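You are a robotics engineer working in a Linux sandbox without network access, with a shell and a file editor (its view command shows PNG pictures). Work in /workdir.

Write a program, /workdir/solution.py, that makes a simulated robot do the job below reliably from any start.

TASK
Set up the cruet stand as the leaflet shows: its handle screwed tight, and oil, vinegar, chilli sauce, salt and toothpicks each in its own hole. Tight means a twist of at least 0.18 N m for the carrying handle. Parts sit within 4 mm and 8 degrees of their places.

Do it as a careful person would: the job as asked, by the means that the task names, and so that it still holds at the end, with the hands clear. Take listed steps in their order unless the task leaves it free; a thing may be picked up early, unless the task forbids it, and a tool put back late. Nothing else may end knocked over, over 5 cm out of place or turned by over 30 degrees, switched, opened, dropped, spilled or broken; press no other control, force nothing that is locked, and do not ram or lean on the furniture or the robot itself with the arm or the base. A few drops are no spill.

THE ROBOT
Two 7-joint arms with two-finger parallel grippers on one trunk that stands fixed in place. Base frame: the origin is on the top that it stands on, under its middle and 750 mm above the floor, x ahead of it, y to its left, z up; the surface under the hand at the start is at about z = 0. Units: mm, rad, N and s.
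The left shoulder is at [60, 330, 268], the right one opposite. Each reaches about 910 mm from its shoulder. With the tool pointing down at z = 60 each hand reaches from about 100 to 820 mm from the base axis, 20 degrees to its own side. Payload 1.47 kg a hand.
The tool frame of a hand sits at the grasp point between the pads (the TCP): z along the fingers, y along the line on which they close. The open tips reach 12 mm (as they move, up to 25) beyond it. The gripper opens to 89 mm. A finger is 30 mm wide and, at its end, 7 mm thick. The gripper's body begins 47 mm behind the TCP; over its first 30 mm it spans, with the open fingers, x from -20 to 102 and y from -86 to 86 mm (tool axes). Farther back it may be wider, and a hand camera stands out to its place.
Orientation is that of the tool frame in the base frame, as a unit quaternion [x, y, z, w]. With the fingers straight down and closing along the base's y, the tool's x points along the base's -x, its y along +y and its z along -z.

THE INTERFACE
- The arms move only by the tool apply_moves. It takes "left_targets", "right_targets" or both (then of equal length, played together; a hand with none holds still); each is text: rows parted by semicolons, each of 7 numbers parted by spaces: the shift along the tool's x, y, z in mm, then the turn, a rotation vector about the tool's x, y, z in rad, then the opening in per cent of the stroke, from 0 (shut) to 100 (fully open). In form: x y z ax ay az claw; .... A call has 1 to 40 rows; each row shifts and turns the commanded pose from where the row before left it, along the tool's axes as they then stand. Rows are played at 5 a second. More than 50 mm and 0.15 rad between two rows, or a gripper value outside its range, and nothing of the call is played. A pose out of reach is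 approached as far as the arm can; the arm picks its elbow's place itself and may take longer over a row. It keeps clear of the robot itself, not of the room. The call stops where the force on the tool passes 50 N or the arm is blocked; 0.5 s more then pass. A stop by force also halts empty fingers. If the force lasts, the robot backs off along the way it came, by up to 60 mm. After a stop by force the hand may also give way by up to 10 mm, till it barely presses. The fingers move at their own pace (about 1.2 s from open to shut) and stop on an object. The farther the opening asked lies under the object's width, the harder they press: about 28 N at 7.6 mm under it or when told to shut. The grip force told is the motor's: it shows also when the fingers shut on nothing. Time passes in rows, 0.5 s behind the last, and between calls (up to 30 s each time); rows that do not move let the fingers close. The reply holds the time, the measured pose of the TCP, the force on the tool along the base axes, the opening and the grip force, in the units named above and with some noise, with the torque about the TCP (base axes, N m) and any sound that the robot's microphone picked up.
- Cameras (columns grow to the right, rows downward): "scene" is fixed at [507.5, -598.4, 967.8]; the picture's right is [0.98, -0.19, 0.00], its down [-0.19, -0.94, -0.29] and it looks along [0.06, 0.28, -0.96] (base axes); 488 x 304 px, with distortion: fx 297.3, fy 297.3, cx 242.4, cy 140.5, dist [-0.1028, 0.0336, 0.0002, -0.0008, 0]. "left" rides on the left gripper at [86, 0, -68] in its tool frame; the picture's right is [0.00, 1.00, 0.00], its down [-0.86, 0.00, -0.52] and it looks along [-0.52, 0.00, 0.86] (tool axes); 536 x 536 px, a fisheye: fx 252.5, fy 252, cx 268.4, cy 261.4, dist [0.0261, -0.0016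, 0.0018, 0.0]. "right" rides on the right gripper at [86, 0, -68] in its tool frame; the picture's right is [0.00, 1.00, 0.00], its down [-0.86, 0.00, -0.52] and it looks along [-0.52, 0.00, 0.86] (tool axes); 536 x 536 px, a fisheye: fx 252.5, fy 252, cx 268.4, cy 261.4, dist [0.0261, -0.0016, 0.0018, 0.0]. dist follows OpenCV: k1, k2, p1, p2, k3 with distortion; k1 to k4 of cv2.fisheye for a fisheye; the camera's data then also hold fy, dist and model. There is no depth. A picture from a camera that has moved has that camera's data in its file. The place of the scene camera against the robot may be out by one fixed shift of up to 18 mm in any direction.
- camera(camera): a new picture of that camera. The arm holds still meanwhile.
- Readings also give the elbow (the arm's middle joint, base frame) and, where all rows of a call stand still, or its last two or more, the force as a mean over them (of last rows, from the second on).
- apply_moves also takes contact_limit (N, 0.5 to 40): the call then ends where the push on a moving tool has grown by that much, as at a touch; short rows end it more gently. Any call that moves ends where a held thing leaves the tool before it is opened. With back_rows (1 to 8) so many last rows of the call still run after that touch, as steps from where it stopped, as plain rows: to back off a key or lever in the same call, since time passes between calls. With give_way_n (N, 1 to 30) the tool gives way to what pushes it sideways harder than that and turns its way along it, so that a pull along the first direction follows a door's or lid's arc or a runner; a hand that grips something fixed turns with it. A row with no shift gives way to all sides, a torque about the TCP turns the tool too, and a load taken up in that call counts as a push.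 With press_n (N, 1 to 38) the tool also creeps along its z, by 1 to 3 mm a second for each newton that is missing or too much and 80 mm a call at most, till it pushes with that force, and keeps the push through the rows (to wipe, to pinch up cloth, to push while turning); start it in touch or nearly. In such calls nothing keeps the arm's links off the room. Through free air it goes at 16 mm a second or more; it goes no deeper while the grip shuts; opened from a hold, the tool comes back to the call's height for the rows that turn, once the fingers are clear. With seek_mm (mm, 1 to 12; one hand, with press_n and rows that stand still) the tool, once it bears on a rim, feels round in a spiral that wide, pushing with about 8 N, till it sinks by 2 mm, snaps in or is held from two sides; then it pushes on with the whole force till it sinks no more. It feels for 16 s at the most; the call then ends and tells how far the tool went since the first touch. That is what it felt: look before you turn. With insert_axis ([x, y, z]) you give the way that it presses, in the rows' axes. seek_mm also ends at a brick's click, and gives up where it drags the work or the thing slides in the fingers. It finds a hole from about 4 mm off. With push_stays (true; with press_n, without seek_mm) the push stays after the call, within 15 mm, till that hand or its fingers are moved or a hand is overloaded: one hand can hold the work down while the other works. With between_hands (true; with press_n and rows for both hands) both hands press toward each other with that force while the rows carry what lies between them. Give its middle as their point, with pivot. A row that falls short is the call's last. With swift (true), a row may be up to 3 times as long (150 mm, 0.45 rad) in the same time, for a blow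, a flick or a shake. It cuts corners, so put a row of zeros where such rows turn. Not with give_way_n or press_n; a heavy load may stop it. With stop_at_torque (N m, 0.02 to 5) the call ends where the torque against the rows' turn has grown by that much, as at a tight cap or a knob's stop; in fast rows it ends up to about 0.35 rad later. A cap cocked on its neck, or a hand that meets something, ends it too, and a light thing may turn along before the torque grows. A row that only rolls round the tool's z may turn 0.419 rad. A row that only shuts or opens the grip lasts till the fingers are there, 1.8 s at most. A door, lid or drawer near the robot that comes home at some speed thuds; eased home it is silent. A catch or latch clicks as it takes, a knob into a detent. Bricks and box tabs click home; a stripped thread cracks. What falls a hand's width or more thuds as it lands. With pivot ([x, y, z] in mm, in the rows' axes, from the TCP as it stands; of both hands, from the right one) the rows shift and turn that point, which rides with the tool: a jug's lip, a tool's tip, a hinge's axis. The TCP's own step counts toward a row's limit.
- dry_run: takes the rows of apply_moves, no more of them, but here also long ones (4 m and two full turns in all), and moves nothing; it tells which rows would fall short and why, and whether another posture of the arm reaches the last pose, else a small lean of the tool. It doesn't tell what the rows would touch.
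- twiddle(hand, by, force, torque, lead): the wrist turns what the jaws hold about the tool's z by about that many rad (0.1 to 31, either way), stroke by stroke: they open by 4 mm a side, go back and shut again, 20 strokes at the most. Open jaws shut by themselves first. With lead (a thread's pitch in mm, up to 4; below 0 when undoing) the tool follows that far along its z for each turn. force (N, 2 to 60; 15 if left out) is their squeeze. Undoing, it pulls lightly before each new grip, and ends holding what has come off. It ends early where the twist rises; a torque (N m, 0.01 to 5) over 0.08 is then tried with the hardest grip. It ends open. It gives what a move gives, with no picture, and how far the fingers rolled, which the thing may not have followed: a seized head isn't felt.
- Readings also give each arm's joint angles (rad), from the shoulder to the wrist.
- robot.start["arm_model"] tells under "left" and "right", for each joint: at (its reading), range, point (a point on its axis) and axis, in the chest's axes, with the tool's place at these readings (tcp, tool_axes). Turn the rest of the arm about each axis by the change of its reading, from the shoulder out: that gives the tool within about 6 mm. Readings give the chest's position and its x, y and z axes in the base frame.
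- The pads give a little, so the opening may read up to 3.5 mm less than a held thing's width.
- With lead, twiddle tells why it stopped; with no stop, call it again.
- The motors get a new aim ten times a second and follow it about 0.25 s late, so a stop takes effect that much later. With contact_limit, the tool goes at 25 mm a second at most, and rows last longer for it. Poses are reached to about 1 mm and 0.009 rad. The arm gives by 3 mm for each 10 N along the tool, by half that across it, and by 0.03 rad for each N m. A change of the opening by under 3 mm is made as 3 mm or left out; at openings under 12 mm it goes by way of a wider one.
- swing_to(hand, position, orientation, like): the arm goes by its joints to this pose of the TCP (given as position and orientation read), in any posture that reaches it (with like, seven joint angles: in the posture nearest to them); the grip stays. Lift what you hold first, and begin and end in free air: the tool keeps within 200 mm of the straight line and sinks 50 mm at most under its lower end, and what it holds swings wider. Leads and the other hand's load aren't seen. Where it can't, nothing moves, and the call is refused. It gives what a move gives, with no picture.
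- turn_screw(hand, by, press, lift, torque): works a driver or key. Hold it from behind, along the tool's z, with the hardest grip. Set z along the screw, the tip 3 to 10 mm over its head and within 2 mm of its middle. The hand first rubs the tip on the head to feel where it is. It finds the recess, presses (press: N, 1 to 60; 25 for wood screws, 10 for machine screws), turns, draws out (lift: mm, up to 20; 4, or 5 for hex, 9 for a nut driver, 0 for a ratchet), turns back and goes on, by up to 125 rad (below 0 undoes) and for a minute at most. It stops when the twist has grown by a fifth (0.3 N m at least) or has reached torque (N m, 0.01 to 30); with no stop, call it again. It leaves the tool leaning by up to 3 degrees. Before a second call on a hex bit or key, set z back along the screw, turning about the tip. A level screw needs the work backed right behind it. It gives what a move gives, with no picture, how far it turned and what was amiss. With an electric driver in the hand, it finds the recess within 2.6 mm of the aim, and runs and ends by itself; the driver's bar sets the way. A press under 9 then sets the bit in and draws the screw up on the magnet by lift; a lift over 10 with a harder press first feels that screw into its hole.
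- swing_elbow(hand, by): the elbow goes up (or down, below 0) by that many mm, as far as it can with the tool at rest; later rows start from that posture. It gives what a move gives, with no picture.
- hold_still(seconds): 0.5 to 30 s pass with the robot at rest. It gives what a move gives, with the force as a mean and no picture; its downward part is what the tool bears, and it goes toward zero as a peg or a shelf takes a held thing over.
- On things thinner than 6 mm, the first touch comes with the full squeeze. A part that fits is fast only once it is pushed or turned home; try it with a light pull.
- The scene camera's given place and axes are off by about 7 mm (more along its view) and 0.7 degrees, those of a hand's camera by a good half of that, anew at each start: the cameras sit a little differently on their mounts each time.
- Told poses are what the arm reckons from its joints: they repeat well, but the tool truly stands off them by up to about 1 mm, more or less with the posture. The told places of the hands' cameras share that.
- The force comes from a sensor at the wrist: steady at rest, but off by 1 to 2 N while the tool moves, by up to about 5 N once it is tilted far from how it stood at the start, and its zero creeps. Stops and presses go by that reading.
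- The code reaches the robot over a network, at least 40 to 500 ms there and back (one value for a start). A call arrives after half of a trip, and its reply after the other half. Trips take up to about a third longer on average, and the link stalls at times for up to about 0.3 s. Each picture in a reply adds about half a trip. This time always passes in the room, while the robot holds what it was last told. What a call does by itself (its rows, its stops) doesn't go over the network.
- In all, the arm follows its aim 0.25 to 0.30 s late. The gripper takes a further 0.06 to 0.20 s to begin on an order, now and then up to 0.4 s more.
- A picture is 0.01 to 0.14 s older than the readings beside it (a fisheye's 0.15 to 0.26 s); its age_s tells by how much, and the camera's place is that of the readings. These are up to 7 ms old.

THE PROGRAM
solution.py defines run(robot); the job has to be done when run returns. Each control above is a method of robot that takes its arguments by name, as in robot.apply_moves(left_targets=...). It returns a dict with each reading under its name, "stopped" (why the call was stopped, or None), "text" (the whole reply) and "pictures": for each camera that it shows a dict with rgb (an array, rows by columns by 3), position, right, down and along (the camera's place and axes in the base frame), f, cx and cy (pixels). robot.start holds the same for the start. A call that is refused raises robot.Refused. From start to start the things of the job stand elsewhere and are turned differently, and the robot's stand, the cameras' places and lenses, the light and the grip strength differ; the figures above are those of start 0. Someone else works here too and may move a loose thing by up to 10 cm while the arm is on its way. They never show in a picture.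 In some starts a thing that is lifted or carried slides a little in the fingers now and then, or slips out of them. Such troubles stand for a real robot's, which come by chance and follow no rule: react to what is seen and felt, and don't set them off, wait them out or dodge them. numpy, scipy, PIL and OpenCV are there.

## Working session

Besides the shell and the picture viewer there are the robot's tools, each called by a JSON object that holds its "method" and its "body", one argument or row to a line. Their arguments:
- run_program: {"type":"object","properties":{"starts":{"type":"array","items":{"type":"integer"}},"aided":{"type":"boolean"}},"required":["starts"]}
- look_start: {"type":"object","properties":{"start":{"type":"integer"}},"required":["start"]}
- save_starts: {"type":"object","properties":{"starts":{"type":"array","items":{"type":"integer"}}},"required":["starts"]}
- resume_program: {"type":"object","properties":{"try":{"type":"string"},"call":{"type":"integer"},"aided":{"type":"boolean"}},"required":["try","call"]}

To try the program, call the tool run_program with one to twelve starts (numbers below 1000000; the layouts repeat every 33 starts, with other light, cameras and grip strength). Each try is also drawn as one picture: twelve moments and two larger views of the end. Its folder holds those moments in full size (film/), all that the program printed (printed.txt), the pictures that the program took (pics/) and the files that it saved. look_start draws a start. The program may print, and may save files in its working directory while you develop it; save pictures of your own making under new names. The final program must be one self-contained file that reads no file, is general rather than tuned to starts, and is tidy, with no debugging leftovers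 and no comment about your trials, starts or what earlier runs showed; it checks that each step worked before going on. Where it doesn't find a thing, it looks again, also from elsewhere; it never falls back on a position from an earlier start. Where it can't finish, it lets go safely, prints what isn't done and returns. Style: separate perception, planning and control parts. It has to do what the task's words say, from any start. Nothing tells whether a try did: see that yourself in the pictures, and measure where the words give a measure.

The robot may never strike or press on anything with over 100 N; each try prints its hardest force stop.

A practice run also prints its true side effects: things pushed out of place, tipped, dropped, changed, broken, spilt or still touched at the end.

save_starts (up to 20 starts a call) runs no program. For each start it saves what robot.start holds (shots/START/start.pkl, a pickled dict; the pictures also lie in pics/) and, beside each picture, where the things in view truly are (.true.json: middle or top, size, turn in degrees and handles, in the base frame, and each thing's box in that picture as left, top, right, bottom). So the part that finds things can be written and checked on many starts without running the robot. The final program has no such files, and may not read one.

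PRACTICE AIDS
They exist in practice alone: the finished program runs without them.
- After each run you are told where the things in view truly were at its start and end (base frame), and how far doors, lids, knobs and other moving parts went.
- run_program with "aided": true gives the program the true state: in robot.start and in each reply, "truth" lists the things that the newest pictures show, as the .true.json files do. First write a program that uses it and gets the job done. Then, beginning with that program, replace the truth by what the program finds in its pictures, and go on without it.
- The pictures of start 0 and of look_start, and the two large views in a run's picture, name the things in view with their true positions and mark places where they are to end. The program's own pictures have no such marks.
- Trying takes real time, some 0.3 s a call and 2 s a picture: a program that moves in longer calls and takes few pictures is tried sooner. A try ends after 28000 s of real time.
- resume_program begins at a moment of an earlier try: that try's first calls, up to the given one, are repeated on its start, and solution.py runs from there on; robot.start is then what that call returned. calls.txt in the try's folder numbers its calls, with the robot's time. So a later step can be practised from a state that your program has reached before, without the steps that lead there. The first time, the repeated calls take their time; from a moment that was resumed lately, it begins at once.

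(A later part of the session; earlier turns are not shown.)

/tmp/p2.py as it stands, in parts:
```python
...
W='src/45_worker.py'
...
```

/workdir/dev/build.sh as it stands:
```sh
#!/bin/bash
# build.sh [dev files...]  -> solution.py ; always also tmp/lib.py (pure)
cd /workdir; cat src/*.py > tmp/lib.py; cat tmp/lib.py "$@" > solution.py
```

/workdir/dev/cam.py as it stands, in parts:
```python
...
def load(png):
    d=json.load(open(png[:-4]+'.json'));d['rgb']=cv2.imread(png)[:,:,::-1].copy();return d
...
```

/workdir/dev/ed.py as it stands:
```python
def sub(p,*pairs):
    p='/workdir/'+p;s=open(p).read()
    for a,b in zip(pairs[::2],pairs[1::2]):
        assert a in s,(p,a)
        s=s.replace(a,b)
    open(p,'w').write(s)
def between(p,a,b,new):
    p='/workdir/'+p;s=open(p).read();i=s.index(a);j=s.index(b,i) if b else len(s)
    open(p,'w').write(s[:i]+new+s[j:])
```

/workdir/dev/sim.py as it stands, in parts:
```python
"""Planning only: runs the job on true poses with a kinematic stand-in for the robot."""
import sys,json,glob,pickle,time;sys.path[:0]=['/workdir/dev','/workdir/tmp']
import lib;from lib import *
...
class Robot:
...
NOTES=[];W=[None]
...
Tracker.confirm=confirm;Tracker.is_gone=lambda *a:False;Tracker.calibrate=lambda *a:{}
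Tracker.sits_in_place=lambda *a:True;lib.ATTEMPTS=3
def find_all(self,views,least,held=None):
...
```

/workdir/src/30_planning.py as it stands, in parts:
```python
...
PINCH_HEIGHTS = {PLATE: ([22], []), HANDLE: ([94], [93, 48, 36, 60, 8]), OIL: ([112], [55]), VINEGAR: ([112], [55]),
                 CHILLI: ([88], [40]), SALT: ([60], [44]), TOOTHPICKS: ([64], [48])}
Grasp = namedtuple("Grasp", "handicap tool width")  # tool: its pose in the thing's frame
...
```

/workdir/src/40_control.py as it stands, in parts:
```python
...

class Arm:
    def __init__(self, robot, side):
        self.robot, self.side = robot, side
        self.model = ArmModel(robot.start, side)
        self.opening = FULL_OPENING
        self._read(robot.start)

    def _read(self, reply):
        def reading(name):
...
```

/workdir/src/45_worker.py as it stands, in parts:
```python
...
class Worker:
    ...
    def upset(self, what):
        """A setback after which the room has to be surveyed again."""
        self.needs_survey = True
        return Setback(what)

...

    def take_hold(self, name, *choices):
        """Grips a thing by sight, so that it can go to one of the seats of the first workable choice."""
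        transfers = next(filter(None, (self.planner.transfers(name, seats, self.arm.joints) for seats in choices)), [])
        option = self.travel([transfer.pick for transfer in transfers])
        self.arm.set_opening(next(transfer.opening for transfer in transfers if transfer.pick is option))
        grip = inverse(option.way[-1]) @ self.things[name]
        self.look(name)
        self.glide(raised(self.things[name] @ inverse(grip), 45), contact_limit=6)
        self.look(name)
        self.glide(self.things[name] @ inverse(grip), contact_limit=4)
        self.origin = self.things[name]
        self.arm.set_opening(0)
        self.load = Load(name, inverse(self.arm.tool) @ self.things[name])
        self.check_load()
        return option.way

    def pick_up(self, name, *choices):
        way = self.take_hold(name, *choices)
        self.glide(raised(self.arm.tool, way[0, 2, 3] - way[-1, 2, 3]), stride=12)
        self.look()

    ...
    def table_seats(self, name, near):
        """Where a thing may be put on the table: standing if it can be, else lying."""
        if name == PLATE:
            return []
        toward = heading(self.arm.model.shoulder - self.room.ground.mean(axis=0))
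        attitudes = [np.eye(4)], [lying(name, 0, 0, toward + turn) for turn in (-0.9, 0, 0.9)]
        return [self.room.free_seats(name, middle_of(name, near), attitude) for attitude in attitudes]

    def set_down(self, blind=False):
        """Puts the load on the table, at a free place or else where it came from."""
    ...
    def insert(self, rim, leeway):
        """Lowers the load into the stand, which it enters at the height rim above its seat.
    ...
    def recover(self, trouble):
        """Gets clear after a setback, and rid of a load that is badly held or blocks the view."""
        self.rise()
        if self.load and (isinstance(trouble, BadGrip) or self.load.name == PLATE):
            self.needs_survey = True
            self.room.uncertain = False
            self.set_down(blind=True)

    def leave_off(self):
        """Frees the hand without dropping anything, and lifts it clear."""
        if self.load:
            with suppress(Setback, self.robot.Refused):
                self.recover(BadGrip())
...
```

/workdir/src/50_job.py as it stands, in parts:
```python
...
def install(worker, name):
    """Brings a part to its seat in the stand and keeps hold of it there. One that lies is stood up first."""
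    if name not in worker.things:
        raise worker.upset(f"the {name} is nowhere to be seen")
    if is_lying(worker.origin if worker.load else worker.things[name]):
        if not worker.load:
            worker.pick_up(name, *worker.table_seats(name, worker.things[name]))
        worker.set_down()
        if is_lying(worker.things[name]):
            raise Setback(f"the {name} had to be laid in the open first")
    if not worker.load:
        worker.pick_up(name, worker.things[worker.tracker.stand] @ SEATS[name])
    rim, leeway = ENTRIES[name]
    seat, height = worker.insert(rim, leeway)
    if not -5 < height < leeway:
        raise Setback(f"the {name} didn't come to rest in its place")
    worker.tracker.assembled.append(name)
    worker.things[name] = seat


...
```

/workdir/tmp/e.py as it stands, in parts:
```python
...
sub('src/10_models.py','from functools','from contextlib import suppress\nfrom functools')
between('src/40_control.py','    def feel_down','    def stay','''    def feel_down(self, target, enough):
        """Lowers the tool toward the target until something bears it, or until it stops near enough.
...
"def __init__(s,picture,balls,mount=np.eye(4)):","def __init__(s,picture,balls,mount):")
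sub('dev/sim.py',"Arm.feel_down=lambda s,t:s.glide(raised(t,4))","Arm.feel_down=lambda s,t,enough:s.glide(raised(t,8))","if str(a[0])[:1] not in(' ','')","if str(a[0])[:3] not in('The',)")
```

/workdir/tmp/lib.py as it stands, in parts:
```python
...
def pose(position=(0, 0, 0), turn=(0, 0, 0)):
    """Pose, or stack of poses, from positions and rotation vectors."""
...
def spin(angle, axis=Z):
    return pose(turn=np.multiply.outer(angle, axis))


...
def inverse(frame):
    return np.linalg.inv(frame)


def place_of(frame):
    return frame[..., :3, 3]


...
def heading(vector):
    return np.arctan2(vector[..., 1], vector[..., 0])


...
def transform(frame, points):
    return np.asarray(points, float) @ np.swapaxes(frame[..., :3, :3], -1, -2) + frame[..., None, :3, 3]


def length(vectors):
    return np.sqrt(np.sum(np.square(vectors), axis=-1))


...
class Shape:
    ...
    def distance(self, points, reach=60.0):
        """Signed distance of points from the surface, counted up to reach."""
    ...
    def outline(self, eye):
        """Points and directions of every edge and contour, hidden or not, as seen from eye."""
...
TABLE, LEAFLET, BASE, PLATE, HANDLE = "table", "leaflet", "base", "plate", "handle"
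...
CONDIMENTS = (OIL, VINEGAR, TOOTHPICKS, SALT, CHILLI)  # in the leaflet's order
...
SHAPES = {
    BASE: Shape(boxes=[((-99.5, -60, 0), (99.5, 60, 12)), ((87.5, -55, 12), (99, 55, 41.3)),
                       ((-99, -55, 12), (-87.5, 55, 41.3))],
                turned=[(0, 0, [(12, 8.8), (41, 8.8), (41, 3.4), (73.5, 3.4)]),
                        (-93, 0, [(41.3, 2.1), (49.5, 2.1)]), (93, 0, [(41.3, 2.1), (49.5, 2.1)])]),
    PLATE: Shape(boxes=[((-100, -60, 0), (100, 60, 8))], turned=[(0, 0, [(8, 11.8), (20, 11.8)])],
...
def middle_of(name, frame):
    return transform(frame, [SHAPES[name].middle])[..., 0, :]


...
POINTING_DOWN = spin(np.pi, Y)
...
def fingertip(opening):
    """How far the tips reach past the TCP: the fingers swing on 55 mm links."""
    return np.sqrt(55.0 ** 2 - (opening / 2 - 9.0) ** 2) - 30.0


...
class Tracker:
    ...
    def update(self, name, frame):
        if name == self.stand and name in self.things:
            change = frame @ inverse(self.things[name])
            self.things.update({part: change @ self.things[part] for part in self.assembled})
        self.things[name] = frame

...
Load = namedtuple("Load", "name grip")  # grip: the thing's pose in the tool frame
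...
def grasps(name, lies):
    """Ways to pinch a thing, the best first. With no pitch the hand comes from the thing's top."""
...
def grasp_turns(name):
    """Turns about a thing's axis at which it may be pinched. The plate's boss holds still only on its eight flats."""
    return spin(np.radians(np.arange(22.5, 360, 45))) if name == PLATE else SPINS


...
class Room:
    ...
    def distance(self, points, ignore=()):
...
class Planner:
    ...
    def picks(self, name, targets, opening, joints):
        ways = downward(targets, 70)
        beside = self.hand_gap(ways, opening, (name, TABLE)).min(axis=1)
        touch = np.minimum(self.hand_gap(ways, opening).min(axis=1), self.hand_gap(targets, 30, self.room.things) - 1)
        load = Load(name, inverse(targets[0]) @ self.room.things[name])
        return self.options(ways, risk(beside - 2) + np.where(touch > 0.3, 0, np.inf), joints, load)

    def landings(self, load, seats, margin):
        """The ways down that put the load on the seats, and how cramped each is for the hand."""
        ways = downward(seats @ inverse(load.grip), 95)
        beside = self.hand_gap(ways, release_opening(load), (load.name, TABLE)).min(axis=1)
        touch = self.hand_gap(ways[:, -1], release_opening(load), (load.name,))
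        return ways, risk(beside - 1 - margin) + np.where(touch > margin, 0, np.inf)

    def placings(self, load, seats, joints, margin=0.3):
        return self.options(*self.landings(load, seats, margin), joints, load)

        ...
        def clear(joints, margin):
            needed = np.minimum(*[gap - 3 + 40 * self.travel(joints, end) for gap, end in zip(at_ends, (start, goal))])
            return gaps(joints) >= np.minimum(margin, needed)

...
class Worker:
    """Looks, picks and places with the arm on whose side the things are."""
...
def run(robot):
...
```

{"method": "run_program", "body": {
  "starts": [136,138,139,140,141,142,144,145],
  "aided": true
}}

```text
start 136: the program ran to its end; ended at 368 s after 185 calls; force stops 0; side effects: none; picture: runs/028_start136/film.png
truly, at the start (base frame, mm): cruet base middle [429.0, -304.0, 37.0], turned 44.0 degrees; cruet plate middle [294.0, -480.0, 10.0], turned 115.0 degrees; olive oil cruet middle [600.0, -186.0, 63.0], turned 15.0 degrees; vinegar cruet middle [407.0, -156.0, 63.0], turned -152.0 degrees; chilli sauce cruet middle [712.0, -283.0, 48.0], turned -150.0 degrees; salt shaker middle [456.0, -53.0, 35.0], turned -148.0 degrees; toothpick holder middle [728.0, -179.0, 38.0], turned 71.0 degrees; carrying handle middle [627.0, -338.0, 14.0], turned 84.0 degrees; leaflet middle [229.0, -41.0, 133.0], turned 39.0 degrees
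truly, at the end (base frame, mm): cruet base middle [429.0, -303.0, 37.0], turned 44.0 degrees; cruet plate middle [428.0, -303.0, 52.0], turned 44.0 degrees; olive oil cruet middle [600.0, -186.0, 63.0], turned 15.0 degrees; vinegar cruet middle [407.0, -156.0, 63.0], turned -152.0 degrees; chilli sauce cruet middle [712.0, -283.0, 48.0], turned -150.0 degrees; salt shaker middle [456.0, -53.0, 35.0], turned -148.0 degrees; toothpick holder middle [728.0, -179.0, 38.0], turned 71.0 degrees; carrying handle middle [627.0, -338.0, 14.0], turned 84.0 degrees; leaflet middle [229.0, -41.0, 133.0], turned 39.0 degrees
DROP plate [ 402.9 -356.2  143.8]
Setback: the plate is not in the fingers.
DROP plate [ 426.  -315.9  145.5]
Setback: the plate is not in the fingers.
Setback: the plate is not in the fingers.
Plate done

start 138: the program ran to its end; ended at 455 s after 196 calls; force stops 0; side effects: cr picks on the floor; cr plate was dropped, not set down; picture: runs/028_start138/film.png
truly, at the start (base frame, mm): cruet base middle [369.0, 315.0, 37.0], turned -66.0 degrees; cruet plate middle [636.0, 212.0, 10.0], turned 142.0 degrees; olive oil cruet middle [265.0, 494.0, 63.0], turned -130.0 degrees; vinegar cruet middle [284.0, 189.0, 63.0], turned -166.0 degrees; chilli sauce cruet middle [216.0, 280.0, 48.0], turned -5.0 degrees; salt shaker middle [367.0, 501.0, 35.0], turned 51.0 degrees; toothpick holder middle [457.0, 431.0, 38.0], turned -39.0 degrees; carrying handle middle [521.0, 349.0, 14.0], turned 130.0 degrees; leaflet middle [215.0, 37.0, 133.0], turned 137.0 degrees
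truly, at the end (base frame, mm): cruet base middle [369.0, 315.0, 37.0], turned -66.0 degrees; cruet plate middle [369.0, 315.0, 52.0], turned 114.0 degrees; olive oil cruet middle [265.0, 494.0, 63.0], turned -130.0 degrees; vinegar cruet middle [284.0, 189.0, 63.0], turned -166.0 degrees; chilli sauce cruet middle [216.0, 280.0, 48.0], turned -5.0 degrees; salt shaker middle [367.0, 501.0, 35.0], turned 51.0 degrees; toothpick holder middle [1137.0, 197.0, -736.0], turned -73.0 degrees; carrying handle middle [540.0, 366.0, 14.0], turned 44.0 degrees; leaflet middle [215.0, 37.0, 133.0], turned 137.0 degrees
DROP plate [479.6 318.1 213.9]
Setback: the plate is not in the fingers.
DROP plate [381.7 312.6 139.5]
Setback: the plate is not in the fingers.
Plate done

start 139: the program ran to its end; ended at 297 s after 155 calls; force stops 0; side effects: none; picture: runs/028_start139/film.png
truly, at the start (base frame, mm): cruet base middle [450.0, -296.0, 37.0], turned 69.0 degrees; cruet plate middle [401.0, -591.0, 10.0], turned -128.0 degrees; olive oil cruet middle [564.0, -110.0, 63.0], turned -36.0 degrees; vinegar cruet middle [725.0, -313.0, 63.0], turned -162.0 degrees; chilli sauce cruet middle [673.0, -176.0, 48.0], turned 87.0 degrees; salt shaker middle [602.0, -369.0, 35.0], turned 162.0 degrees; toothpick holder middle [585.0, -440.0, 38.0], turned 138.0 degrees; carrying handle middle [616.0, -233.0, 14.0], turned 131.0 degrees; leaflet middle [289.0, -87.0, 133.0], turned 41.0 degrees
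truly, at the end (base frame, mm): cruet base middle [450.0, -296.0, 37.0], turned 69.0 degrees; cruet plate middle [449.0, -296.0, 52.0], turned -111.0 degrees; olive oil cruet middle [564.0, -110.0, 63.0], turned -36.0 degrees; vinegar cruet middle [725.0, -313.0, 63.0], turned -162.0 degrees; chilli sauce cruet middle [673.0, -176.0, 48.0], turned 87.0 degrees; salt shaker middle [602.0, -369.0, 35.0], turned 162.0 degrees; toothpick holder middle [585.0, -440.0, 38.0], turned 138.0 degrees; carrying handle middle [616.0, -233.0, 14.0], turned 131.0 degrees; leaflet middle [289.0, -87.0, 133.0], turned 41.0 degrees
DROP plate [ 453.2 -314.1  146.6]
Setback: the plate is not in the fingers.
DROP plate [ 459.1 -301.7  150. ]
Setback: the plate is not in the fingers.
Plate done

start 140: the program ran to its end; ended at 298 s after 151 calls; force stops 0; side effects: none; picture: runs/028_start140/film.png
truly, at the start (base frame, mm): cruet base middle [434.0, -267.0, 37.0], turned 68.0 degrees; cruet plate middle [271.0, -498.0, 10.0], turned 138.0 degrees; olive oil cruet middle [721.0, -331.0, 63.0], turned -158.0 degrees; vinegar cruet middle [575.0, -442.0, 63.0], turned 109.0 degrees; chilli sauce cruet middle [613.0, -66.0, 48.0], turned 42.0 degrees; salt shaker middle [664.0, -168.0, 35.0], turned -150.0 degrees; toothpick holder middle [353.0, -412.0, 38.0], turned -115.0 degrees; carrying handle middle [669.0, -309.0, 14.0], turned 21.0 degrees; leaflet middle [253.0, -71.0, 133.0], turned 51.0 degrees
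truly, at the end (base frame, mm): cruet base middle [433.0, -267.0, 37.0], turned 68.0 degrees; cruet plate middle [433.0, -268.0, 52.0], turned -112.0 degrees; olive oil cruet middle [721.0, -331.0, 63.0], turned -158.0 degrees; vinegar cruet middle [575.0, -442.0, 63.0], turned 109.0 degrees; chilli sauce cruet middle [613.0, -66.0, 48.0], turned 42.0 degrees; salt shaker middle [664.0, -168.0, 35.0], turned -150.0 degrees; toothpick holder middle [324.0, -439.0, 14.0], turned -48.0 degrees; carrying handle middle [669.0, -309.0, 14.0], turned 21.0 degrees; leaflet middle [253.0, -71.0, 133.0], turned 51.0 degrees
DROP plate [ 417.4 -332.4  149.1]
Setback: the plate is not in the fingers.
DROP plate [ 434.1 -268.3  145.1]
Setback: the plate is not in the fingers.
Plate done

start 141: the program ran to its end; ended at 292 s after 144 calls; force stops 0; side effects: none; picture: runs/028_start141/film.png
truly, at the start (base frame, mm): cruet base middle [372.0, 353.0, 37.0], turned 49.0 degrees; cruet plate middle [624.0, 223.0, 10.0], turned -40.0 degrees; olive oil cruet middle [379.0, 568.0, 63.0], turned 11.0 degrees; vinegar cruet middle [228.0, 380.0, 63.0], turned -176.0 degrees; chilli sauce cruet middle [275.0, 457.0, 48.0], turned -165.0 degrees; salt shaker middle [540.0, 523.0, 35.0], turned -4.0 degrees; toothpick holder middle [690.0, 337.0, 38.0], turned -165.0 degrees; carrying handle middle [533.0, 354.0, 14.0], turned 61.0 degrees; leaflet middle [325.0, 33.0, 133.0], turned 132.0 degrees
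truly, at the end (base frame, mm): cruet base middle [372.0, 352.0, 37.0], turned 49.0 degrees; cruet plate middle [372.0, 353.0, 52.0], turned -131.0 degrees; olive oil cruet middle [379.0, 568.0, 63.0], turned 11.0 degrees; vinegar cruet middle [228.0, 380.0, 63.0], turned -176.0 degrees; chilli sauce cruet middle [275.0, 457.0, 48.0], turned -165.0 degrees; salt shaker middle [540.0, 523.0, 35.0], turned -4.0 degrees; toothpick holder middle [690.0, 337.0, 38.0], turned -165.0 degrees; carrying handle middle [533.0, 354.0, 14.0], turned 61.0 degrees; leaflet middle [325.0, 33.0, 133.0], turned 132.0 degrees
DROP plate [389.9 358.5 160.8]
Setback: the plate is not in the fingers.
DROP plate [382.8 371.2 165.6]
Setback: the plate is not in the fingers.
Plate done

start 142: the program ran to its end; ended at 429 s after 200 calls; force stops 0; side effects: none; picture: runs/028_start142/film.png
truly, at the start (base frame, mm): cruet base middle [467.0, 325.0, 37.0], turned 135.0 degrees; cruet plate middle [692.0, 263.0, 10.0], turned -144.0 degrees; olive oil cruet middle [292.0, 569.0, 63.0], turned 177.0 degrees; vinegar cruet middle [597.0, 415.0, 63.0], turned -99.0 degrees; chilli sauce cruet middle [347.0, 454.0, 48.0], turned -165.0 degrees; salt shaker middle [399.0, 634.0, 35.0], turned 171.0 degrees; toothpick holder middle [394.0, 497.0, 38.0], turned -94.0 degrees; carrying handle middle [575.0, 116.0, 14.0], turned -106.0 degrees; leaflet middle [257.0, 85.0, 133.0], turned 118.0 degrees
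truly, at the end (base frame, mm): cruet base middle [467.0, 325.0, 37.0], turned 135.0 degrees; cruet plate middle [588.0, 336.0, 35.0], turned 154.0 degrees; olive oil cruet middle [292.0, 569.0, 63.0], turned 177.0 degrees; vinegar cruet middle [598.0, 415.0, 63.0], turned -99.0 degrees; chilli sauce cruet middle [347.0, 454.0, 48.0], turned -165.0 degrees; salt shaker middle [399.0, 634.0, 35.0], turned 171.0 degrees; toothpick holder middle [394.0, 497.0, 38.0], turned -94.0 degrees; carrying handle middle [575.0, 116.0, 14.0], turned -106.0 degrees; leaflet middle [257.0, 85.0, 133.0], turned 118.0 degrees
DROP plate [582.2 301.8 149.8]
Setback: the plate is not in the fingers.
Setback: no clear way was found.
Setback: no clear way was found.
Setback: no clear way was found.
Setback: no clear way was found.
Setback: no clear way was found.
Giving up: no clear way was found.
Not done: plate, handle, oil, vinegar, toothpicks, salt, chilli sauce.

start 144: the program ran to its end; ended at 326 s after 153 calls; force stops 0; side effects: none; picture: runs/028_start144/film.png
truly, at the start (base frame, mm): cruet base middle [486.0, 362.0, 37.0], turned 73.0 degrees; cruet plate middle [675.0, 246.0, 10.0], turned -148.0 degrees; olive oil cruet middle [341.0, 496.0, 63.0], turned 43.0 degrees; vinegar cruet middle [342.0, 662.0, 63.0], turned -76.0 degrees; chilli sauce cruet middle [222.0, 521.0, 48.0], turned 165.0 degrees; salt shaker middle [284.0, 407.0, 35.0], turned 6.0 degrees; toothpick holder middle [461.0, 532.0, 38.0], turned -94.0 degrees; carrying handle middle [450.0, 653.0, 14.0], turned -144.0 degrees; leaflet middle [349.0, 113.0, 133.0], turned 136.0 degrees
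truly, at the end (base frame, mm): cruet base middle [486.0, 362.0, 37.0], turned 73.0 degrees; cruet plate middle [487.0, 362.0, 52.0], turned -107.0 degrees; olive oil cruet middle [341.0, 496.0, 63.0], turned 43.0 degrees; vinegar cruet middle [342.0, 662.0, 63.0], turned -76.0 degrees; chilli sauce cruet middle [222.0, 521.0, 48.0], turned 165.0 degrees; salt shaker middle [284.0, 407.0, 35.0], turned 6.0 degrees; toothpick holder middle [461.0, 532.0, 38.0], turned -94.0 degrees; carrying handle middle [450.0, 653.0, 14.0], turned -144.0 degrees; leaflet middle [349.0, 113.0, 133.0], turned 136.0 degrees
DROP plate [501.5 365.8 159.3]
Setback: the plate is not in the fingers.
DROP plate [490.2 361.4 147.6]
Setback: the plate is not in the fingers.
Plate done

start 145: the program ran to its end; ended at 318 s after 149 calls; force stops 0; side effects: none; picture: runs/028_start145/film.png
truly, at the start (base frame, mm): cruet base middle [392.0, -316.0, 37.0], turned 130.0 degrees; cruet plate middle [357.0, -533.0, 10.0], turned -30.0 degrees; olive oil cruet middle [678.0, -181.0, 63.0], turned -141.0 degrees; vinegar cruet middle [440.0, -148.0, 63.0], turned 73.0 degrees; chilli sauce cruet middle [644.0, -236.0, 48.0], turned 47.0 degrees; salt shaker middle [552.0, -144.0, 35.0], turned -9.0 degrees; toothpick holder middle [519.0, -427.0, 38.0], turned -162.0 degrees; carrying handle middle [568.0, -289.0, 14.0], turned 25.0 degrees; leaflet middle [311.0, -38.0, 133.0], turned 43.0 degrees
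truly, at the end (base frame, mm): cruet base middle [392.0, -316.0, 37.0], turned 130.0 degrees; cruet plate middle [392.0, -317.0, 52.0], turned -50.0 degrees; olive oil cruet middle [678.0, -181.0, 63.0], turned -141.0 degrees; vinegar cruet middle [440.0, -148.0, 63.0], turned 73.0 degrees; chilli sauce cruet middle [644.0, -236.0, 48.0], turned 47.0 degrees; salt shaker middle [552.0, -144.0, 35.0], turned -9.0 degrees; toothpick holder middle [519.0, -427.0, 38.0], turned -162.0 degrees; carrying handle middle [568.0, -289.0, 14.0], turned 25.0 degrees; leaflet middle [311.0, -38.0, 133.0], turned 43.0 degrees
DROP plate [ 391.  -426.9  150.6]
Setback: the plate is not in the fingers.
DROP plate [ 393.5 -373.9  142.3]
Setback: the plate is not in the fingers.
Plate done
```

```bash
cd /workdir; awk '/^DROP/{f=1} f&&/fit.*plate|transfers|route .*None|^[A-Z]/{print; n++} n>14{exit}' runs/028_start142/log.txt | cut -c1-150; for s in 136 138 139 140 141 144 145; do awk '/^DROP/{f=1} f&&/fit.*plate/{l=$0} f&&/views_of_stand/{print l; f=0}' runs/028_start$s/log.txt | cut -c1-150; done; awk '/^DROP/{n++} n==2&&/take_hold/{f=1} f{print; k++} k>12{exit}' runs/028_start136/log.txt | cut -c1-150
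```

```text
DROP plate [582.2 301.8 149.8]
Setback: the plate is not in the fingers.
 fit30 plate: [493.1 -57.7  -0.1] yaw 45.4 lean 0.0 moved [-2.   0.8 -0.1] sup 0.21/1551 err [ -94.9 -393.7  -25.1] truetilt 25
 fit31 plate: [511.7 -36.7  -2.4] yaw 45.1 lean 0.2 moved [-0.6  0.8  0.3] sup 0.20/1663 err [ -76.3 -372.8  -27.4] truetilt 25
 fit32 plate: [514.   25.9  -0.1] yaw 131.3 lean 0.0 moved [ 1.5 -0.7 -0.1] sup 0.22/1657 err [ -73.9 -310.1  -25.1] truetilt 25
 fit33 plate: [503.2  13.3  -2.3] yaw 130.1 lean 0.3 moved [-0.4  0.  -0.2] sup 0.24/1711 err [ -84.8 -322.7  -27.3] truetilt 25
 fit34 plate: [486.4  -4.1  -0.3] yaw -45.2 lean 0.0 moved [ 1.4 -0.7 -0.3] sup 0.22/1646 err [-101.6 -340.1  -25.3] truetilt 25
 fit35 plate: [509.4  19.5  -2.6] yaw -43.3 lean 0.3 moved [ 0.1 -0.  -0.2] sup 0.20/1698 err [ -78.6 -316.5  -27.6] truetilt 25
 fit36 plate: [586.4 330.5  17.7] yaw 154.8 lean 10.9 moved [-0.6  0.8  2.5] sup 0.51/1428 err [-1.  -3.7 -7.5] truetilt 25
 fit37 plate: [586.4 331.6  24.9] yaw 154.4 lean 25.7 moved [ 0.   0.1 -0.5] sup 0.93/1424 err [ 0.3 -0.5 -1.1] truetilt 25
 fit39 plate: [586.2 331.6  25.3] yaw 154.4 lean 25.7 moved [-0.3 -0.   0.4] sup 0.94/2255 err [ 0.  -0.5 -0.7] truetilt 25
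 transfers 0.1s []
Setback: no clear way was found.
 fit41 plate: [586.4 331.7  25.3] yaw 154.4 lean 25.7 moved [0.2 0.1 0. ] sup 0.93/1426 err [ 0.3 -0.4 -0.7] truetilt 25
 fit49 plate: [586.2 331.8  25.6] yaw 154.4 lean 25.7 moved [-0.2  0.1  0.2] sup 0.93/2256 err [ 0.1 -0.3 -0.4] truetilt 25
 fit30 plate: [ 409.2 -372.4   42.1] yaw 39.5 lean 0.1 moved [0.2 0.1 0.1] sup 0.93/1839 err [ 0.2 -0.4  0.1] truetilt 0
 fit59 plate: [ 451.2 -379.2   23.3] yaw 51.8 lean 23.2 moved [0.2 0.2 0.5] sup 0.94/1774 err [-0.7  0.4 -0.5] truetilt 23
 fit105 plate: [511.7 346.8  19.9] yaw 138.9 lean 12.3 moved [-0.2 -0.1  0.3] sup 0.90/3189 err [ 0.   0.8 -0.3] truetilt 12
 fit231 plate: [451.8 348.4  25.8] yaw 114.5 lean 25.6 moved [-0.1  0.   0. ] sup 0.90/3623 err [ 0.7  0.2 -0.2] truetilt 25
 fit32 plate: [ 501.8 -343.9   23. ] yaw -98.8 lean 23.6 moved [0.5 0.1 0.4] sup 0.88/1712 err [-1.2 -0.5 -0.9] truetilt 23
 fit76 plate: [ 481.6 -311.1   45.3] yaw -106.8 lean 10.9 moved [ 0.8 -0.2 -4.9] sup 0.89/1691 err [-0.6  0.2 -0.9] truetilt 11
 fit41 plate: [ 437.5 -327.5   43. ] yaw -129.5 lean 11.7 moved [ 0.1 -0.2 -0.1] sup 0.89/1819 err [ 0.4  1.  -0.2] truetilt 12
 fit91 plate: [ 434.1 -266.3   51.5] yaw -114.0 lean 0.1 moved [ 0.9 -0.1  1.3] sup 0.90/1799 err [ 0.1  0.7 -0.5] truetilt 0
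 fit43 plate: [416.8 345.3  34.3] yaw -118.7 lean 22.7 moved [ 0.2  0.3 -0.2] sup 0.95/1383 err [-0.5 -0.5 -0.5] truetilt 23
 fit82 plate: [374.8 395.1  32.8] yaw -121.6 lean 10.2 moved [-0.5  0.   0.9] sup 0.94/1309 err [-0.4 -0.2 -0.3] truetilt 10
 fit37 plate: [520.2 357.7  45.7] yaw -111.5 lean 10.7 moved [0.4 0.5 2. ] sup 0.92/1428 err [-0.   0.2 -0.5] truetilt 11
 fit75 plate: [520.1 352.4  45.7] yaw -106.3 lean 10.7 moved [0.6 0.4 2.4] sup 0.92/1447 err [-0.1 -0.1  0.5] truetilt 11
 fit63 plate: [ 384.1 -449.5   25.4] yaw -35.9 lean 25.6 moved [-0.4  0.8  0.5] sup 0.87/1450 err [-0.4 -0.  -0.6] truetilt 25
 fit102 plate: [ 393.6 -370.4   33.5] yaw -46.3 lean 11.5 moved [-0.   0.1  0.1] sup 0.85/1695 err [-0.8  0.   0.3] truetilt 11
 == take_hold plate
 transfers 0.9s [(6.4, 23, 54), (6.5, 23, 54)]
 route 0.0s 1
  #120 247s swing  p [461.8, -387.9, 179.9] w 0.0/23 F [0.2, 0.3, 0.5] Tz 0.02 dq 0.01 q [ 1.6 -0.7 -1.6  2.  -0.4  1.5 -0.3]  
  #122 249s apply  p [461.9, -387.9, 180.0] w 53.8/0 F [0.3, 0.4, 0.4] Tz 0.04  
 fit62 plate: [ 450.9 -379.4   23.4] yaw 51.8 lean 23.2 moved [-0.3 -0.  -0.1] sup 0.97/319 err [-1.   0.2 -0.4] truetilt 23
  #125 255s apply {'contact_limit': 6} p [461.4, -387.5, 100.3] w 53.8/0 F [0.4, 0.2, 0.4] Tz 0.03  
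 fit69 plate: [ 451.3 -379.4   23.6] yaw 51.8 lean 23.2 moved [0.4 0.  0.3] sup 0.96/295 err [-0.6  0.2 -0.2] truetilt 23
  #128 259s apply {'contact_limit': 4} p [462.6, -388.0, 55.1] w 53.8/0 F [0.5, 0.1, 0.3] Tz 0.03  
  #129 261s apply  p [462.0, -388.2, 55.3] w 22.1/28 F [0.0, -0.2, 0.4] Tz 0.03  
  #130 263s apply  p [462.2, -388.9, 127.1] w 0.0/22 F [0.3, 0.0, -0.2] Tz 0.01 STOP stopped in row 7 (right hand): the held thing left the tool; the 
Setback: the plate is not in the fingers.
  #131 266s apply {'contact_limit': 10} p [462.0, -388.3, 180.1] w 0.0/22 F [0.5, 0.1, 0.3] Tz 0.02  
```

View /workdir/runs/028_start142/film.png

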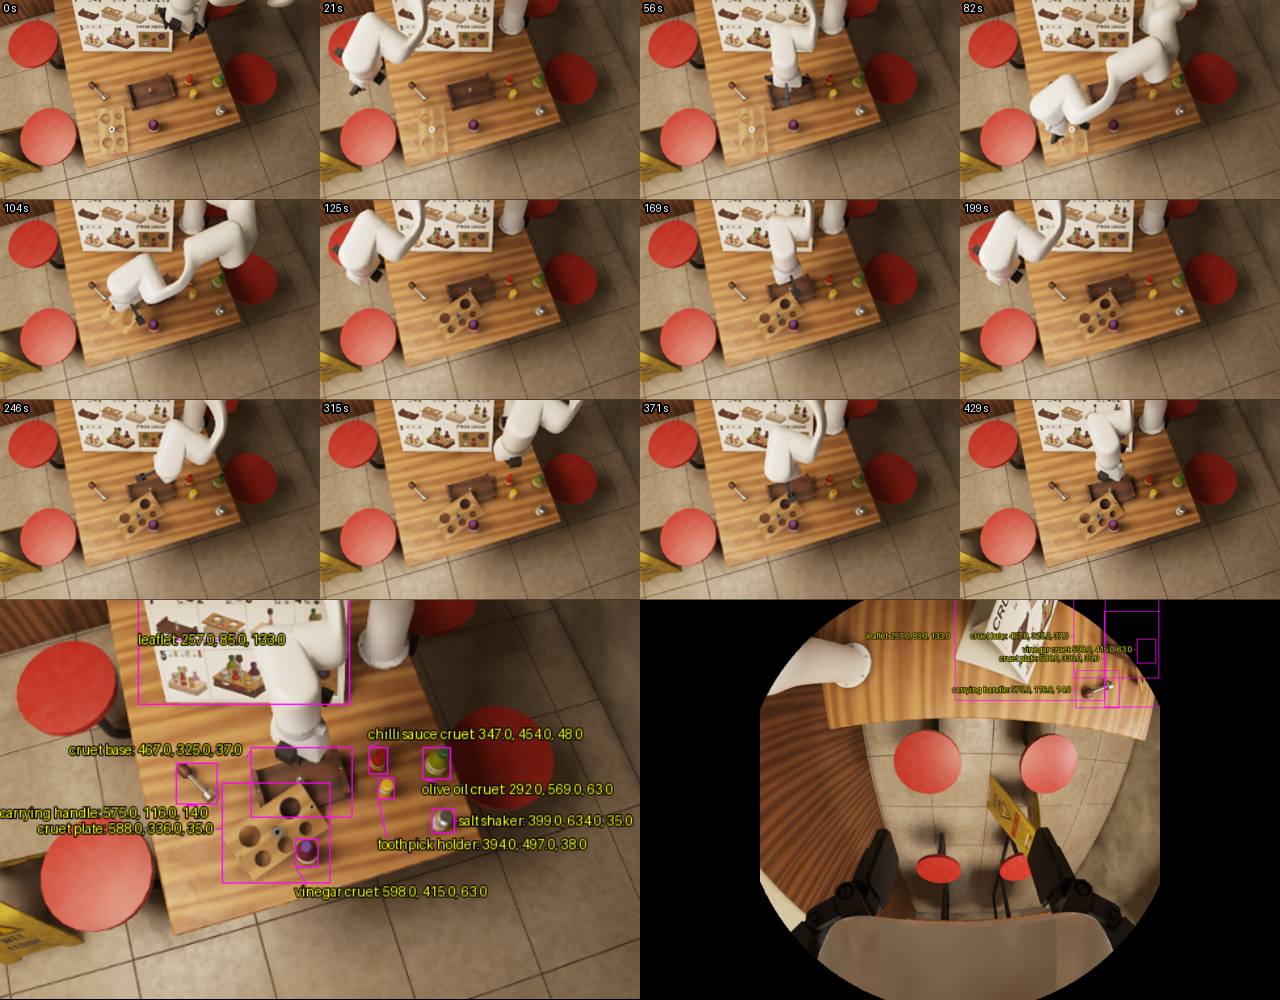

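```bash
cd /workdir; cat > dev/simmove.py <<'EOF'
"""Planning only, with one thing moved by 60-100 mm."""
import sim;from sim import *
import os
def surface(n,f):
    p,_=SHAPES[n].outline(np.array([300,0,900.]));return transform(f,p)
def moved_one(k):
    rng=np.random.default_rng(k);n=k%33;R=Robot(n);T=R.truth
    name=os.environ.get('THING') or rng.choice([BASE,BASE,PLATE,PLATE,HANDLE,HANDLE,*CONDIMENTS])
    L=T[LEAFLET];foot=pose(place_of(L)*(1,1,0),heading(L[:3,0])*Z)
    for _ in range(200):
        a=rng.uniform(0,6.3);c=middle_of(name,T[name])*(1,1,0)
        f=pose(c+rng.uniform(60,100)*np.array([np.cos(a),np.sin(a),0]))@spin(rng.uniform(-.3,.3))@pose(-c)@T[name]
        s=surface(name,f);gap=min(SHAPES[o].distance(transform(inverse(g),s)).min() for o,g in T.items() if o!=name)
        gap=min(gap,min(SHAPES[name].distance(transform(inverse(f),surface(o,g))).min() for o,g in T.items() if o!=name))
        loc=transform(inverse(foot),s)
        if gap>6 and np.abs(loc[:,0]).max()<390 and loc[:,1].min()>-430 and loc[:,1].max()<0 and length(s[:,:2]-(60,330*np.sign(c[1]))).min()>80: break
    T[name]=f;NOTES.clear();W[0]=R;t=time.time()
    lib.print=lambda *a:NOTES.append(' '.join(map(str,a)))
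    lib.run(R);ok=NOTES[-1].startswith('All')
    return ok,f"{k} {name} gap {gap:.0f} {time.time()-t:.0f}s "+'; '.join(x for x in NOTES if x[:4]!='knob')[:230]
if __name__=='__main__':
    import multiprocessing as mp
    ks=[int(a) for a in sys.argv[1:]] or range(132);bad=0
    with mp.Pool(2) as p:
        for ok,r in p.imap(moved_one,ks):
            bad+=not ok
            if not ok or len(ks)<20: print(r,flush=True)
    print('bad',bad,'of',len(ks))
EOF
export OMP_NUM_THREADS=1 OPENBLAS_NUM_THREADS=1; python3 - <<'EOF'
import sys;sys.path[:0]=['dev','tmp']
from sim import *
P=[]
for n in range(33):
    T=Robot(n).truth;L=T[LEAFLET];foot=pose(place_of(L)*(1,1,0),heading(L[:3,0])*Z)
    for k,f in T.items():
        if k!=LEAFLET: P.append(transform(inverse(foot)@f,SHAPES[k].outline(np.array([300,0,900.]))[0]))
P=np.vstack(P);print(P.min(0),P.max(0))
EOF
(cd dev; nohup python3 simmove.py > ../tmp/simmove.txt 2>&1 &) ; sleep 570; cat tmp/simmove.txt
```

```text
[-451.8 -478.5   -0. ] [463.9  50.6 123.8]
11 base gap 14 7s plate NONE; Setback: no clear way was found.; plate NONE; Setback: no clear way was found.; plate NONE; Setback: no clear way was found.; Giving up: no clear way was found.; Not done: plate, handle, oil, vinegar, toothpicks, salt,
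```

```bash
cd /workdir; sleep 575; cat tmp/simmove.txt | cut -c1-200
```

```text
11 base gap 14 7s plate NONE; Setback: no clear way was found.; plate NONE; Setback: no clear way was found.; plate NONE; Setback: no clear way was found.; Giving up: no clear way was found.; Not done
74 plate gap 47 4s plate NONE; Setback: no clear way was found.; plate NONE; Setback: no clear way was found.; plate NONE; Setback: no clear way was found.; Giving up: no clear way was found.; Not don
```

```bash
cd /workdir; sleep 500; cat tmp/simmove.txt | cut -c1-200; grep -h JUMP runs/0[12]*/log.txt | grep -v "^$" | awk '{print}' | cut -c1-120 | head -40
```

```text
11 base gap 14 7s plate NONE; Setback: no clear way was found.; plate NONE; Setback: no clear way was found.; plate NONE; Setback: no clear way was found.; Giving up: no clear way was found.; Not done
74 plate gap 47 4s plate NONE; Setback: no clear way was found.; plate NONE; Setback: no clear way was found.; plate NONE; Setback: no clear way was found.; Giving up: no clear way was found.; Not don
120 plate gap 60 7s plate NONE; Setback: no clear way was found.; plate NONE; Setback: no clear way was found.; plate NONE; Setback: no clear way was found.; Giving up: no clear way was found.; Not do
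 JUMP plate [401.0, -591.0, 10.0] -> [479.0, -532.0, 10.0] tilt 0 held [None, None]
 JUMP handle [574.0, -426.0, 14.0] -> [511.0, -454.0, 14.0] tilt 90 held ['plate', 'plate']
 JUMP handle [426.0, 595.0, 14.0] -> [414.0, 529.0, 14.0] tilt 90 held ['plate', None]
 JUMP base [450.0, -296.0, 37.0] -> [374.0, -304.0, 37.0] tilt 0 held [None, None]
 JUMP plate [686.0, 299.0, 10.0] -> [687.0, 359.0, 10.0] tilt 0 held [None, None]
 JUMP plate [687.0, 359.0, 10.0] -> [688.0, 380.0, 10.0] tilt 0 held [None, None]
 JUMP toothpicks [457.0, 431.0, 38.0] -> [462.0, 470.0, 14.0] tilt 90 held ['plate', None]
 JUMP handle [521.0, 349.0, 14.0] -> [537.0, 364.0, 14.0] tilt 90 held ['plate', None]
 JUMP toothpicks [467.0, 472.0, 14.0] -> [518.0, 512.0, -49.0] tilt 107 held ['plate', 'plate']
 JUMP toothpicks [518.0, 512.0, -49.0] -> [1036.0, 534.0, -736.0] tilt 90 held ['plate', 'plate']
 JUMP toothpicks [1036.0, 534.0, -736.0] -> [1100.0, 321.0, -736.0] tilt 90 held ['plate', 'plate']
 JUMP toothpicks [1100.0, 321.0, -736.0] -> [1124.0, 239.0, -736.0] tilt 90 held ['plate', 'plate']
 JUMP toothpicks [1124.0, 239.0, -736.0] -> [1137.0, 197.0, -736.0] tilt 90 held ['plate', 'plate']
 JUMP toothpicks [353.0, -412.0, 38.0] -> [322.0, -440.0, 15.0] tilt 89 held ['plate', None]
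```

```bash
cd /workdir; tail -1 tmp/simmove.txt; cat > /tmp/p7.py <<'EOF'
import sys;sys.path.insert(0,'/workdir/dev')
from ed import *
sub('src/40_control.py','''class Arm:''','''class Blocked(Setback):
    """Another thing has to be put aside first."""

    def __init__(self, blocker):
        super().__init__(f"the {blocker} is in the way")
        self.blocker = blocker


class Arm:''')
W='src/45_worker.py'
sub(W,'''        transfers = next(filter(None, (self.planner.transfers(name, seats, self.arm.joints) for seats in choices)), [])
        option''','''        transfers = self.transfers(name, choices)
        option''',
'''    def take_hold(self, name, *choices):''','''    def transfers(self, name, choices):
        """Ways to take a thing to the first workable choice of seats. Finds out which neighbour is to blame if there is none."""
        def planned():
            return next(filter(None, (self.planner.transfers(name, seats, self.arm.joints) for seats in choices)), [])

        transfers = planned()
        if transfers:
            return transfers
        sites = np.array([middle_of(site, self.things[site]) for site in (name, BASE)])
        neighbours = {other: self.things[other] for other in CONDIMENTS + (HANDLE,)
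                      if other in self.things and other not in (name, *self.tracker.assembled)}
        try:
            for other in sorted(neighbours, key=lambda other: length(sites - place_of(neighbours[other])).min()):
                del self.things[other]
                if planned():
                    raise Blocked(other)
        finally:
            self.things.update(neighbours)
        raise self.upset(f"the {name} can't be reached")

    def take_hold(self, name, *choices):''',
'''            self.set_down(blind=True)

''','''            self.set_down(blind=True)
        if isinstance(trouble, Blocked):
            self.pick_up(trouble.blocker, *self.table_seats(trouble.blocker, self.things[trouble.blocker]))
            self.set_down()

''')
sub('src/50_job.py','''    if name not in worker.things:
''','''    if worker.load and worker.load.name != name:
        worker.set_down()
    if name not in worker.things:
''')
sub('dev/sim.py','lib.ATTEMPTS=3','lib.ATTEMPTS=4')
EOF
python3 /tmp/p7.py; dev/build.sh dev/trace.py;  export OMP_NUM_THREADS=1 OPENBLAS_NUM_THREADS=1; cd dev; python3 simmove.py 11 74 120
```

```text
bad 3 of 132
11 base gap 14 27s plate NONE; plate NONE; plate NONE; plate NONE; plate NONE; plate NONE; plate NONE; Setback: the plate can't be reached.; plate NONE; plate NONE; plate NONE; plate NONE; plate NONE; plate NONE; plate NONE; Setback: the plate can't
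74 plate gap 47 17s plate NONE; plate NONE; plate NONE; plate NONE; plate NONE; plate NONE; plate NONE; Setback: the plate can't be reached.; plate NONE; plate NONE; plate NONE; plate NONE; plate NONE; plate NONE; plate NONE; Setback: the plate can't
120 plate gap 60 19s plate NONE; plate NONE; plate NONE; plate NONE; plate NONE; plate NONE; plate NONE; Setback: the plate can't be reached.; plate NONE; plate NONE; plate NONE; plate NONE; plate NONE; plate NONE; plate NONE; Setback: the plate can't
bad 3 of 3
```

```bash
cd /workdir/dev; cat > /tmp/why.py <<'EOF'
import sys;sys.path[:0]=['/workdir/dev','/workdir/tmp']
from simmove import *
_tr=Worker.transfers
def tr(self,name,ch):
    p=self.planner;f=self.things[name];L=self.things[LEAFLET]
    print(name,place_of(f),'base',place_of(self.things[BASE]),'in leaflet',transform(inverse(L),[place_of(f),place_of(self.things[BASE])]),'shoulder',self.arm.model.shoulder)
    g=grasps(name,False)[0];T=f@grasp_turns(name)@g.tool
    pk=p.picks(name,T,g.width+30,self.arm.joints);print(' picks',sorted({int(o.index) for o in pk}))
    for i in range(8):
        load=Load(name,inverse(T[i])@f);print(i,p.landings(load,ch[0],1.5)[1],len(p.placings(load,ch[0],self.arm.joints,1.5)),end=' | ')
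    print();raise SystemExit
Worker.transfers=tr
for k in (11,74,120):
    try: moved_one(k)
    except SystemExit: pass
EOF
OMP_NUM_THREADS=1 python3 /tmp/why.py
```

```text
plate [537. 472.   0.] base [215.9 459.7   0. ] in leaflet [[-260.8 -105.9  189.7]
 [  60.5 -108.1  193.7]] shoulder [ 60.2 330.  267.8]
 picks [0, 1, 2, 3, 4, 5, 6, 7]
0 [2.9 2.9] 0 | 1 [2.9 2.9] 0 | 2 [2.9 2.9] 0 | 3 [2.9 2.9] 0 | 4 [2.9 2.9] 0 | 5 [2.9 2.9] 0 | 6 [2.9 2.9] 0 | 7 [2.9 2.9] 0 | 
plate [ 210.4 -449.2    0. ] base [ 434. -267.    0.] in leaflet [[-320.8  -53.7   94.2]
 [ -38.4  -82.1  146. ]] shoulder [  60.1 -329.9  268. ]
 picks []
0 [2.9 2.9] 13 | 1 [2.9 2.9] 14 | 2 [2.9 2.9] 13 | 3 [2.9 2.9] 11 | 4 [2.9 2.9] 13 | 5 [2.9 2.9] 14 | 6 [2.9 2.9] 13 | 7 [2.9 2.9] 11 | 
plate [ 127.  -472.9    0. ] base [ 397. -396.    0.] in leaflet [[-362.6  -37.2   63.9]
 [-112.7  -98.5  176.1]] shoulder [  60.1 -329.9  268.1]
 picks []
0 [2.9 2.9] 14 | 1 [2.9 2.9] 13 | 2 [2.9 2.9] 16 | 3 [2.9 2.9] 13 | 4 [2.9 2.9] 14 | 5 [2.9 2.9] 13 | 6 [2.9 2.9] 16 | 7 [2.9 2.9] 13 | 
```

```bash
cd /workdir; cat > /tmp/p8.py <<'EOF'
import sys;sys.path.insert(0,'/workdir/dev')
from ed import *
between('src/30_planning.py',"def grasps(name, lies):","def grasp_turns",'''def grasps(name, lies):
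    """Ways to pinch a thing, the best first. With no pitch the hand comes from the thing's top."""
    shape = SHAPES[name]
    if lies:
        pitches = [45, 32, 58, 70, 82, 92, 105, 120, 135]
    else:
        pitches = {HANDLE: [0], PLATE: [0, 12, 24]}.get(name, [0, 12, 24, 36, 48])
    found = []
    for rank, height in enumerate(PINCH_HEIGHTS[name][int(lies)]):
        width = 2 * np.interp(height, *shape.turned[0][1].T)
        for pitch in np.radians(sorted({*pitches, *np.negative(pitches)})):
            slant = np.cos(pitch) * np.sign(pitch)
            pinch = (10.5 * slant, 0, fingertip(width) - shape.radius / 2) if lies else (0, 0, fingertip(width) - 12)
            lift = 15 * abs(np.sin(pitch)) if name == PLATE else 0  # keeps the fingers' corners off the plate
            tool = pose((height + lift) * Z) @ POINTING_DOWN @ spin(pitch, Y) @ pose(np.negative(pinch))
            if not lies or width > shape.radius or abs(slant) < 0.6:  # on the stem, the thick ends are in the way
                found.append(Grasp(6 * abs(abs(pitch) - np.radians(pitches[0])) + rank + 3 * lift, tool, width))
    return sorted(found, key=lambda grasp: grasp.handicap)


''')
EOF
python3 /tmp/p8.py; dev/build.sh dev/trace.py;  export OMP_NUM_THREADS=1 OPENBLAS_NUM_THREADS=1; cd dev; python3 simmove.py 11 74 120; grep -n "^ \+#\|transfers" ../runs/028_start142/log.txt | grep -B1 -m1 "transfers.*\[\]"
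```

```text
11 base gap 14 14s pla 19/12/54; han 3/45/57; han 6/0/57; Setback: no clear way was found.; Setback: no clear way was found.; Setback: no clear way was found.; Setback: no clear way was found.; Giving up: no clear way was found.; Not done: handle, o
74 plate gap 47 37s pla 22/12/54; handle NONE; han 13/15/39; Setback: the handle had to be laid in the open first.; han 10/32/57; han 3/0/57; oil 5/0/52; vin 4/0/52; too 8/12/58; sal 10/12/64; chi 8/12/52; All parts are in their places. The handle is
120 plate gap 60 14s pla 33/24/54; han 7/32/39; han 4/0/57; oil 4/0/52; vin 5/0/52; too 8/12/58; sal 9/0/64; chi 8/12/52; All parts are in their places. The handle is tight, at 0.30 N m.
bad 1 of 3
109:  #75 172s swing  p [453.7, 325.3, 161.1] w 0.0/23 F [-0.5, 0.1, 0.1] Tz 0.02 dq 0.03 q [ 1.8  0.7 -1.9  2.4  0.8  1.1  2.5]  
121: transfers 0.1s []
```

```bash
cd /workdir; sed -n 58,80p runs/028_start142/calls.txt | cut -c1-100; cat > dev/stop_plate.py <<'EOF'

def fit_handle(worker): print('Plate done');raise SystemExit
EOF
dev/build.sh dev/trace.py dev/stop_plate.py
```

```text
58 122.9 s camera
59 124.9 s swing_to
60 126.2 s hold_still
61 126.5 s camera
62 130.1 s swing_to
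63 131.4 s hold_still
64 131.7 s camera
65 134.8 s swing_to
66 136.2 s hold_still
67 136.4 s camera
68 158.8 s swing_to
69 160.1 s hold_still
70 160.4 s camera
71 163.7 s swing_to
72 165.0 s hold_still
73 165.2 s camera
74 168.8 s swing_to
75 172.2 s swing_to
76 173.5 s hold_still
77 173.8 s camera
78 178.4 s apply_moves
79 180.2 s swing_to
80 183.0 s swing_to
```

{"method": "resume_program", "body": {
  "try": "028_start142",
  "call": 58,
  "aided": true
}}

```text
start 142: the program ran to its end; ended at 250 s after 57 calls; force stops 0; side effects: none; picture: runs/029_start142/film.png
truly, at the start (base frame, mm): cruet base middle [467.0, 325.0, 37.0], turned 135.0 degrees; cruet plate middle [692.0, 263.0, 10.0], turned -144.0 degrees; olive oil cruet middle [292.0, 569.0, 63.0], turned 177.0 degrees; vinegar cruet middle [597.0, 415.0, 63.0], turned -99.0 degrees; chilli sauce cruet middle [347.0, 454.0, 48.0], turned -165.0 degrees; salt shaker middle [399.0, 634.0, 35.0], turned 171.0 degrees; toothpick holder middle [394.0, 497.0, 38.0], turned -94.0 degrees; carrying handle middle [575.0, 116.0, 14.0], turned -106.0 degrees; leaflet middle [257.0, 85.0, 133.0], turned 118.0 degrees
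truly, at the end (base frame, mm): cruet base middle [467.0, 325.0, 37.0], turned 135.0 degrees; cruet plate middle [466.0, 326.0, 52.0], turned 135.0 degrees; olive oil cruet middle [292.0, 569.0, 63.0], turned 177.0 degrees; vinegar cruet middle [598.0, 416.0, 63.0], turned -99.0 degrees; chilli sauce cruet middle [347.0, 454.0, 48.0], turned -165.0 degrees; salt shaker middle [399.0, 634.0, 35.0], turned 171.0 degrees; toothpick holder middle [394.0, 497.0, 38.0], turned -94.0 degrees; carrying handle middle [575.0, 116.0, 14.0], turned -106.0 degrees; leaflet middle [257.0, 85.0, 133.0], turned 118.0 degrees
Plate done
```

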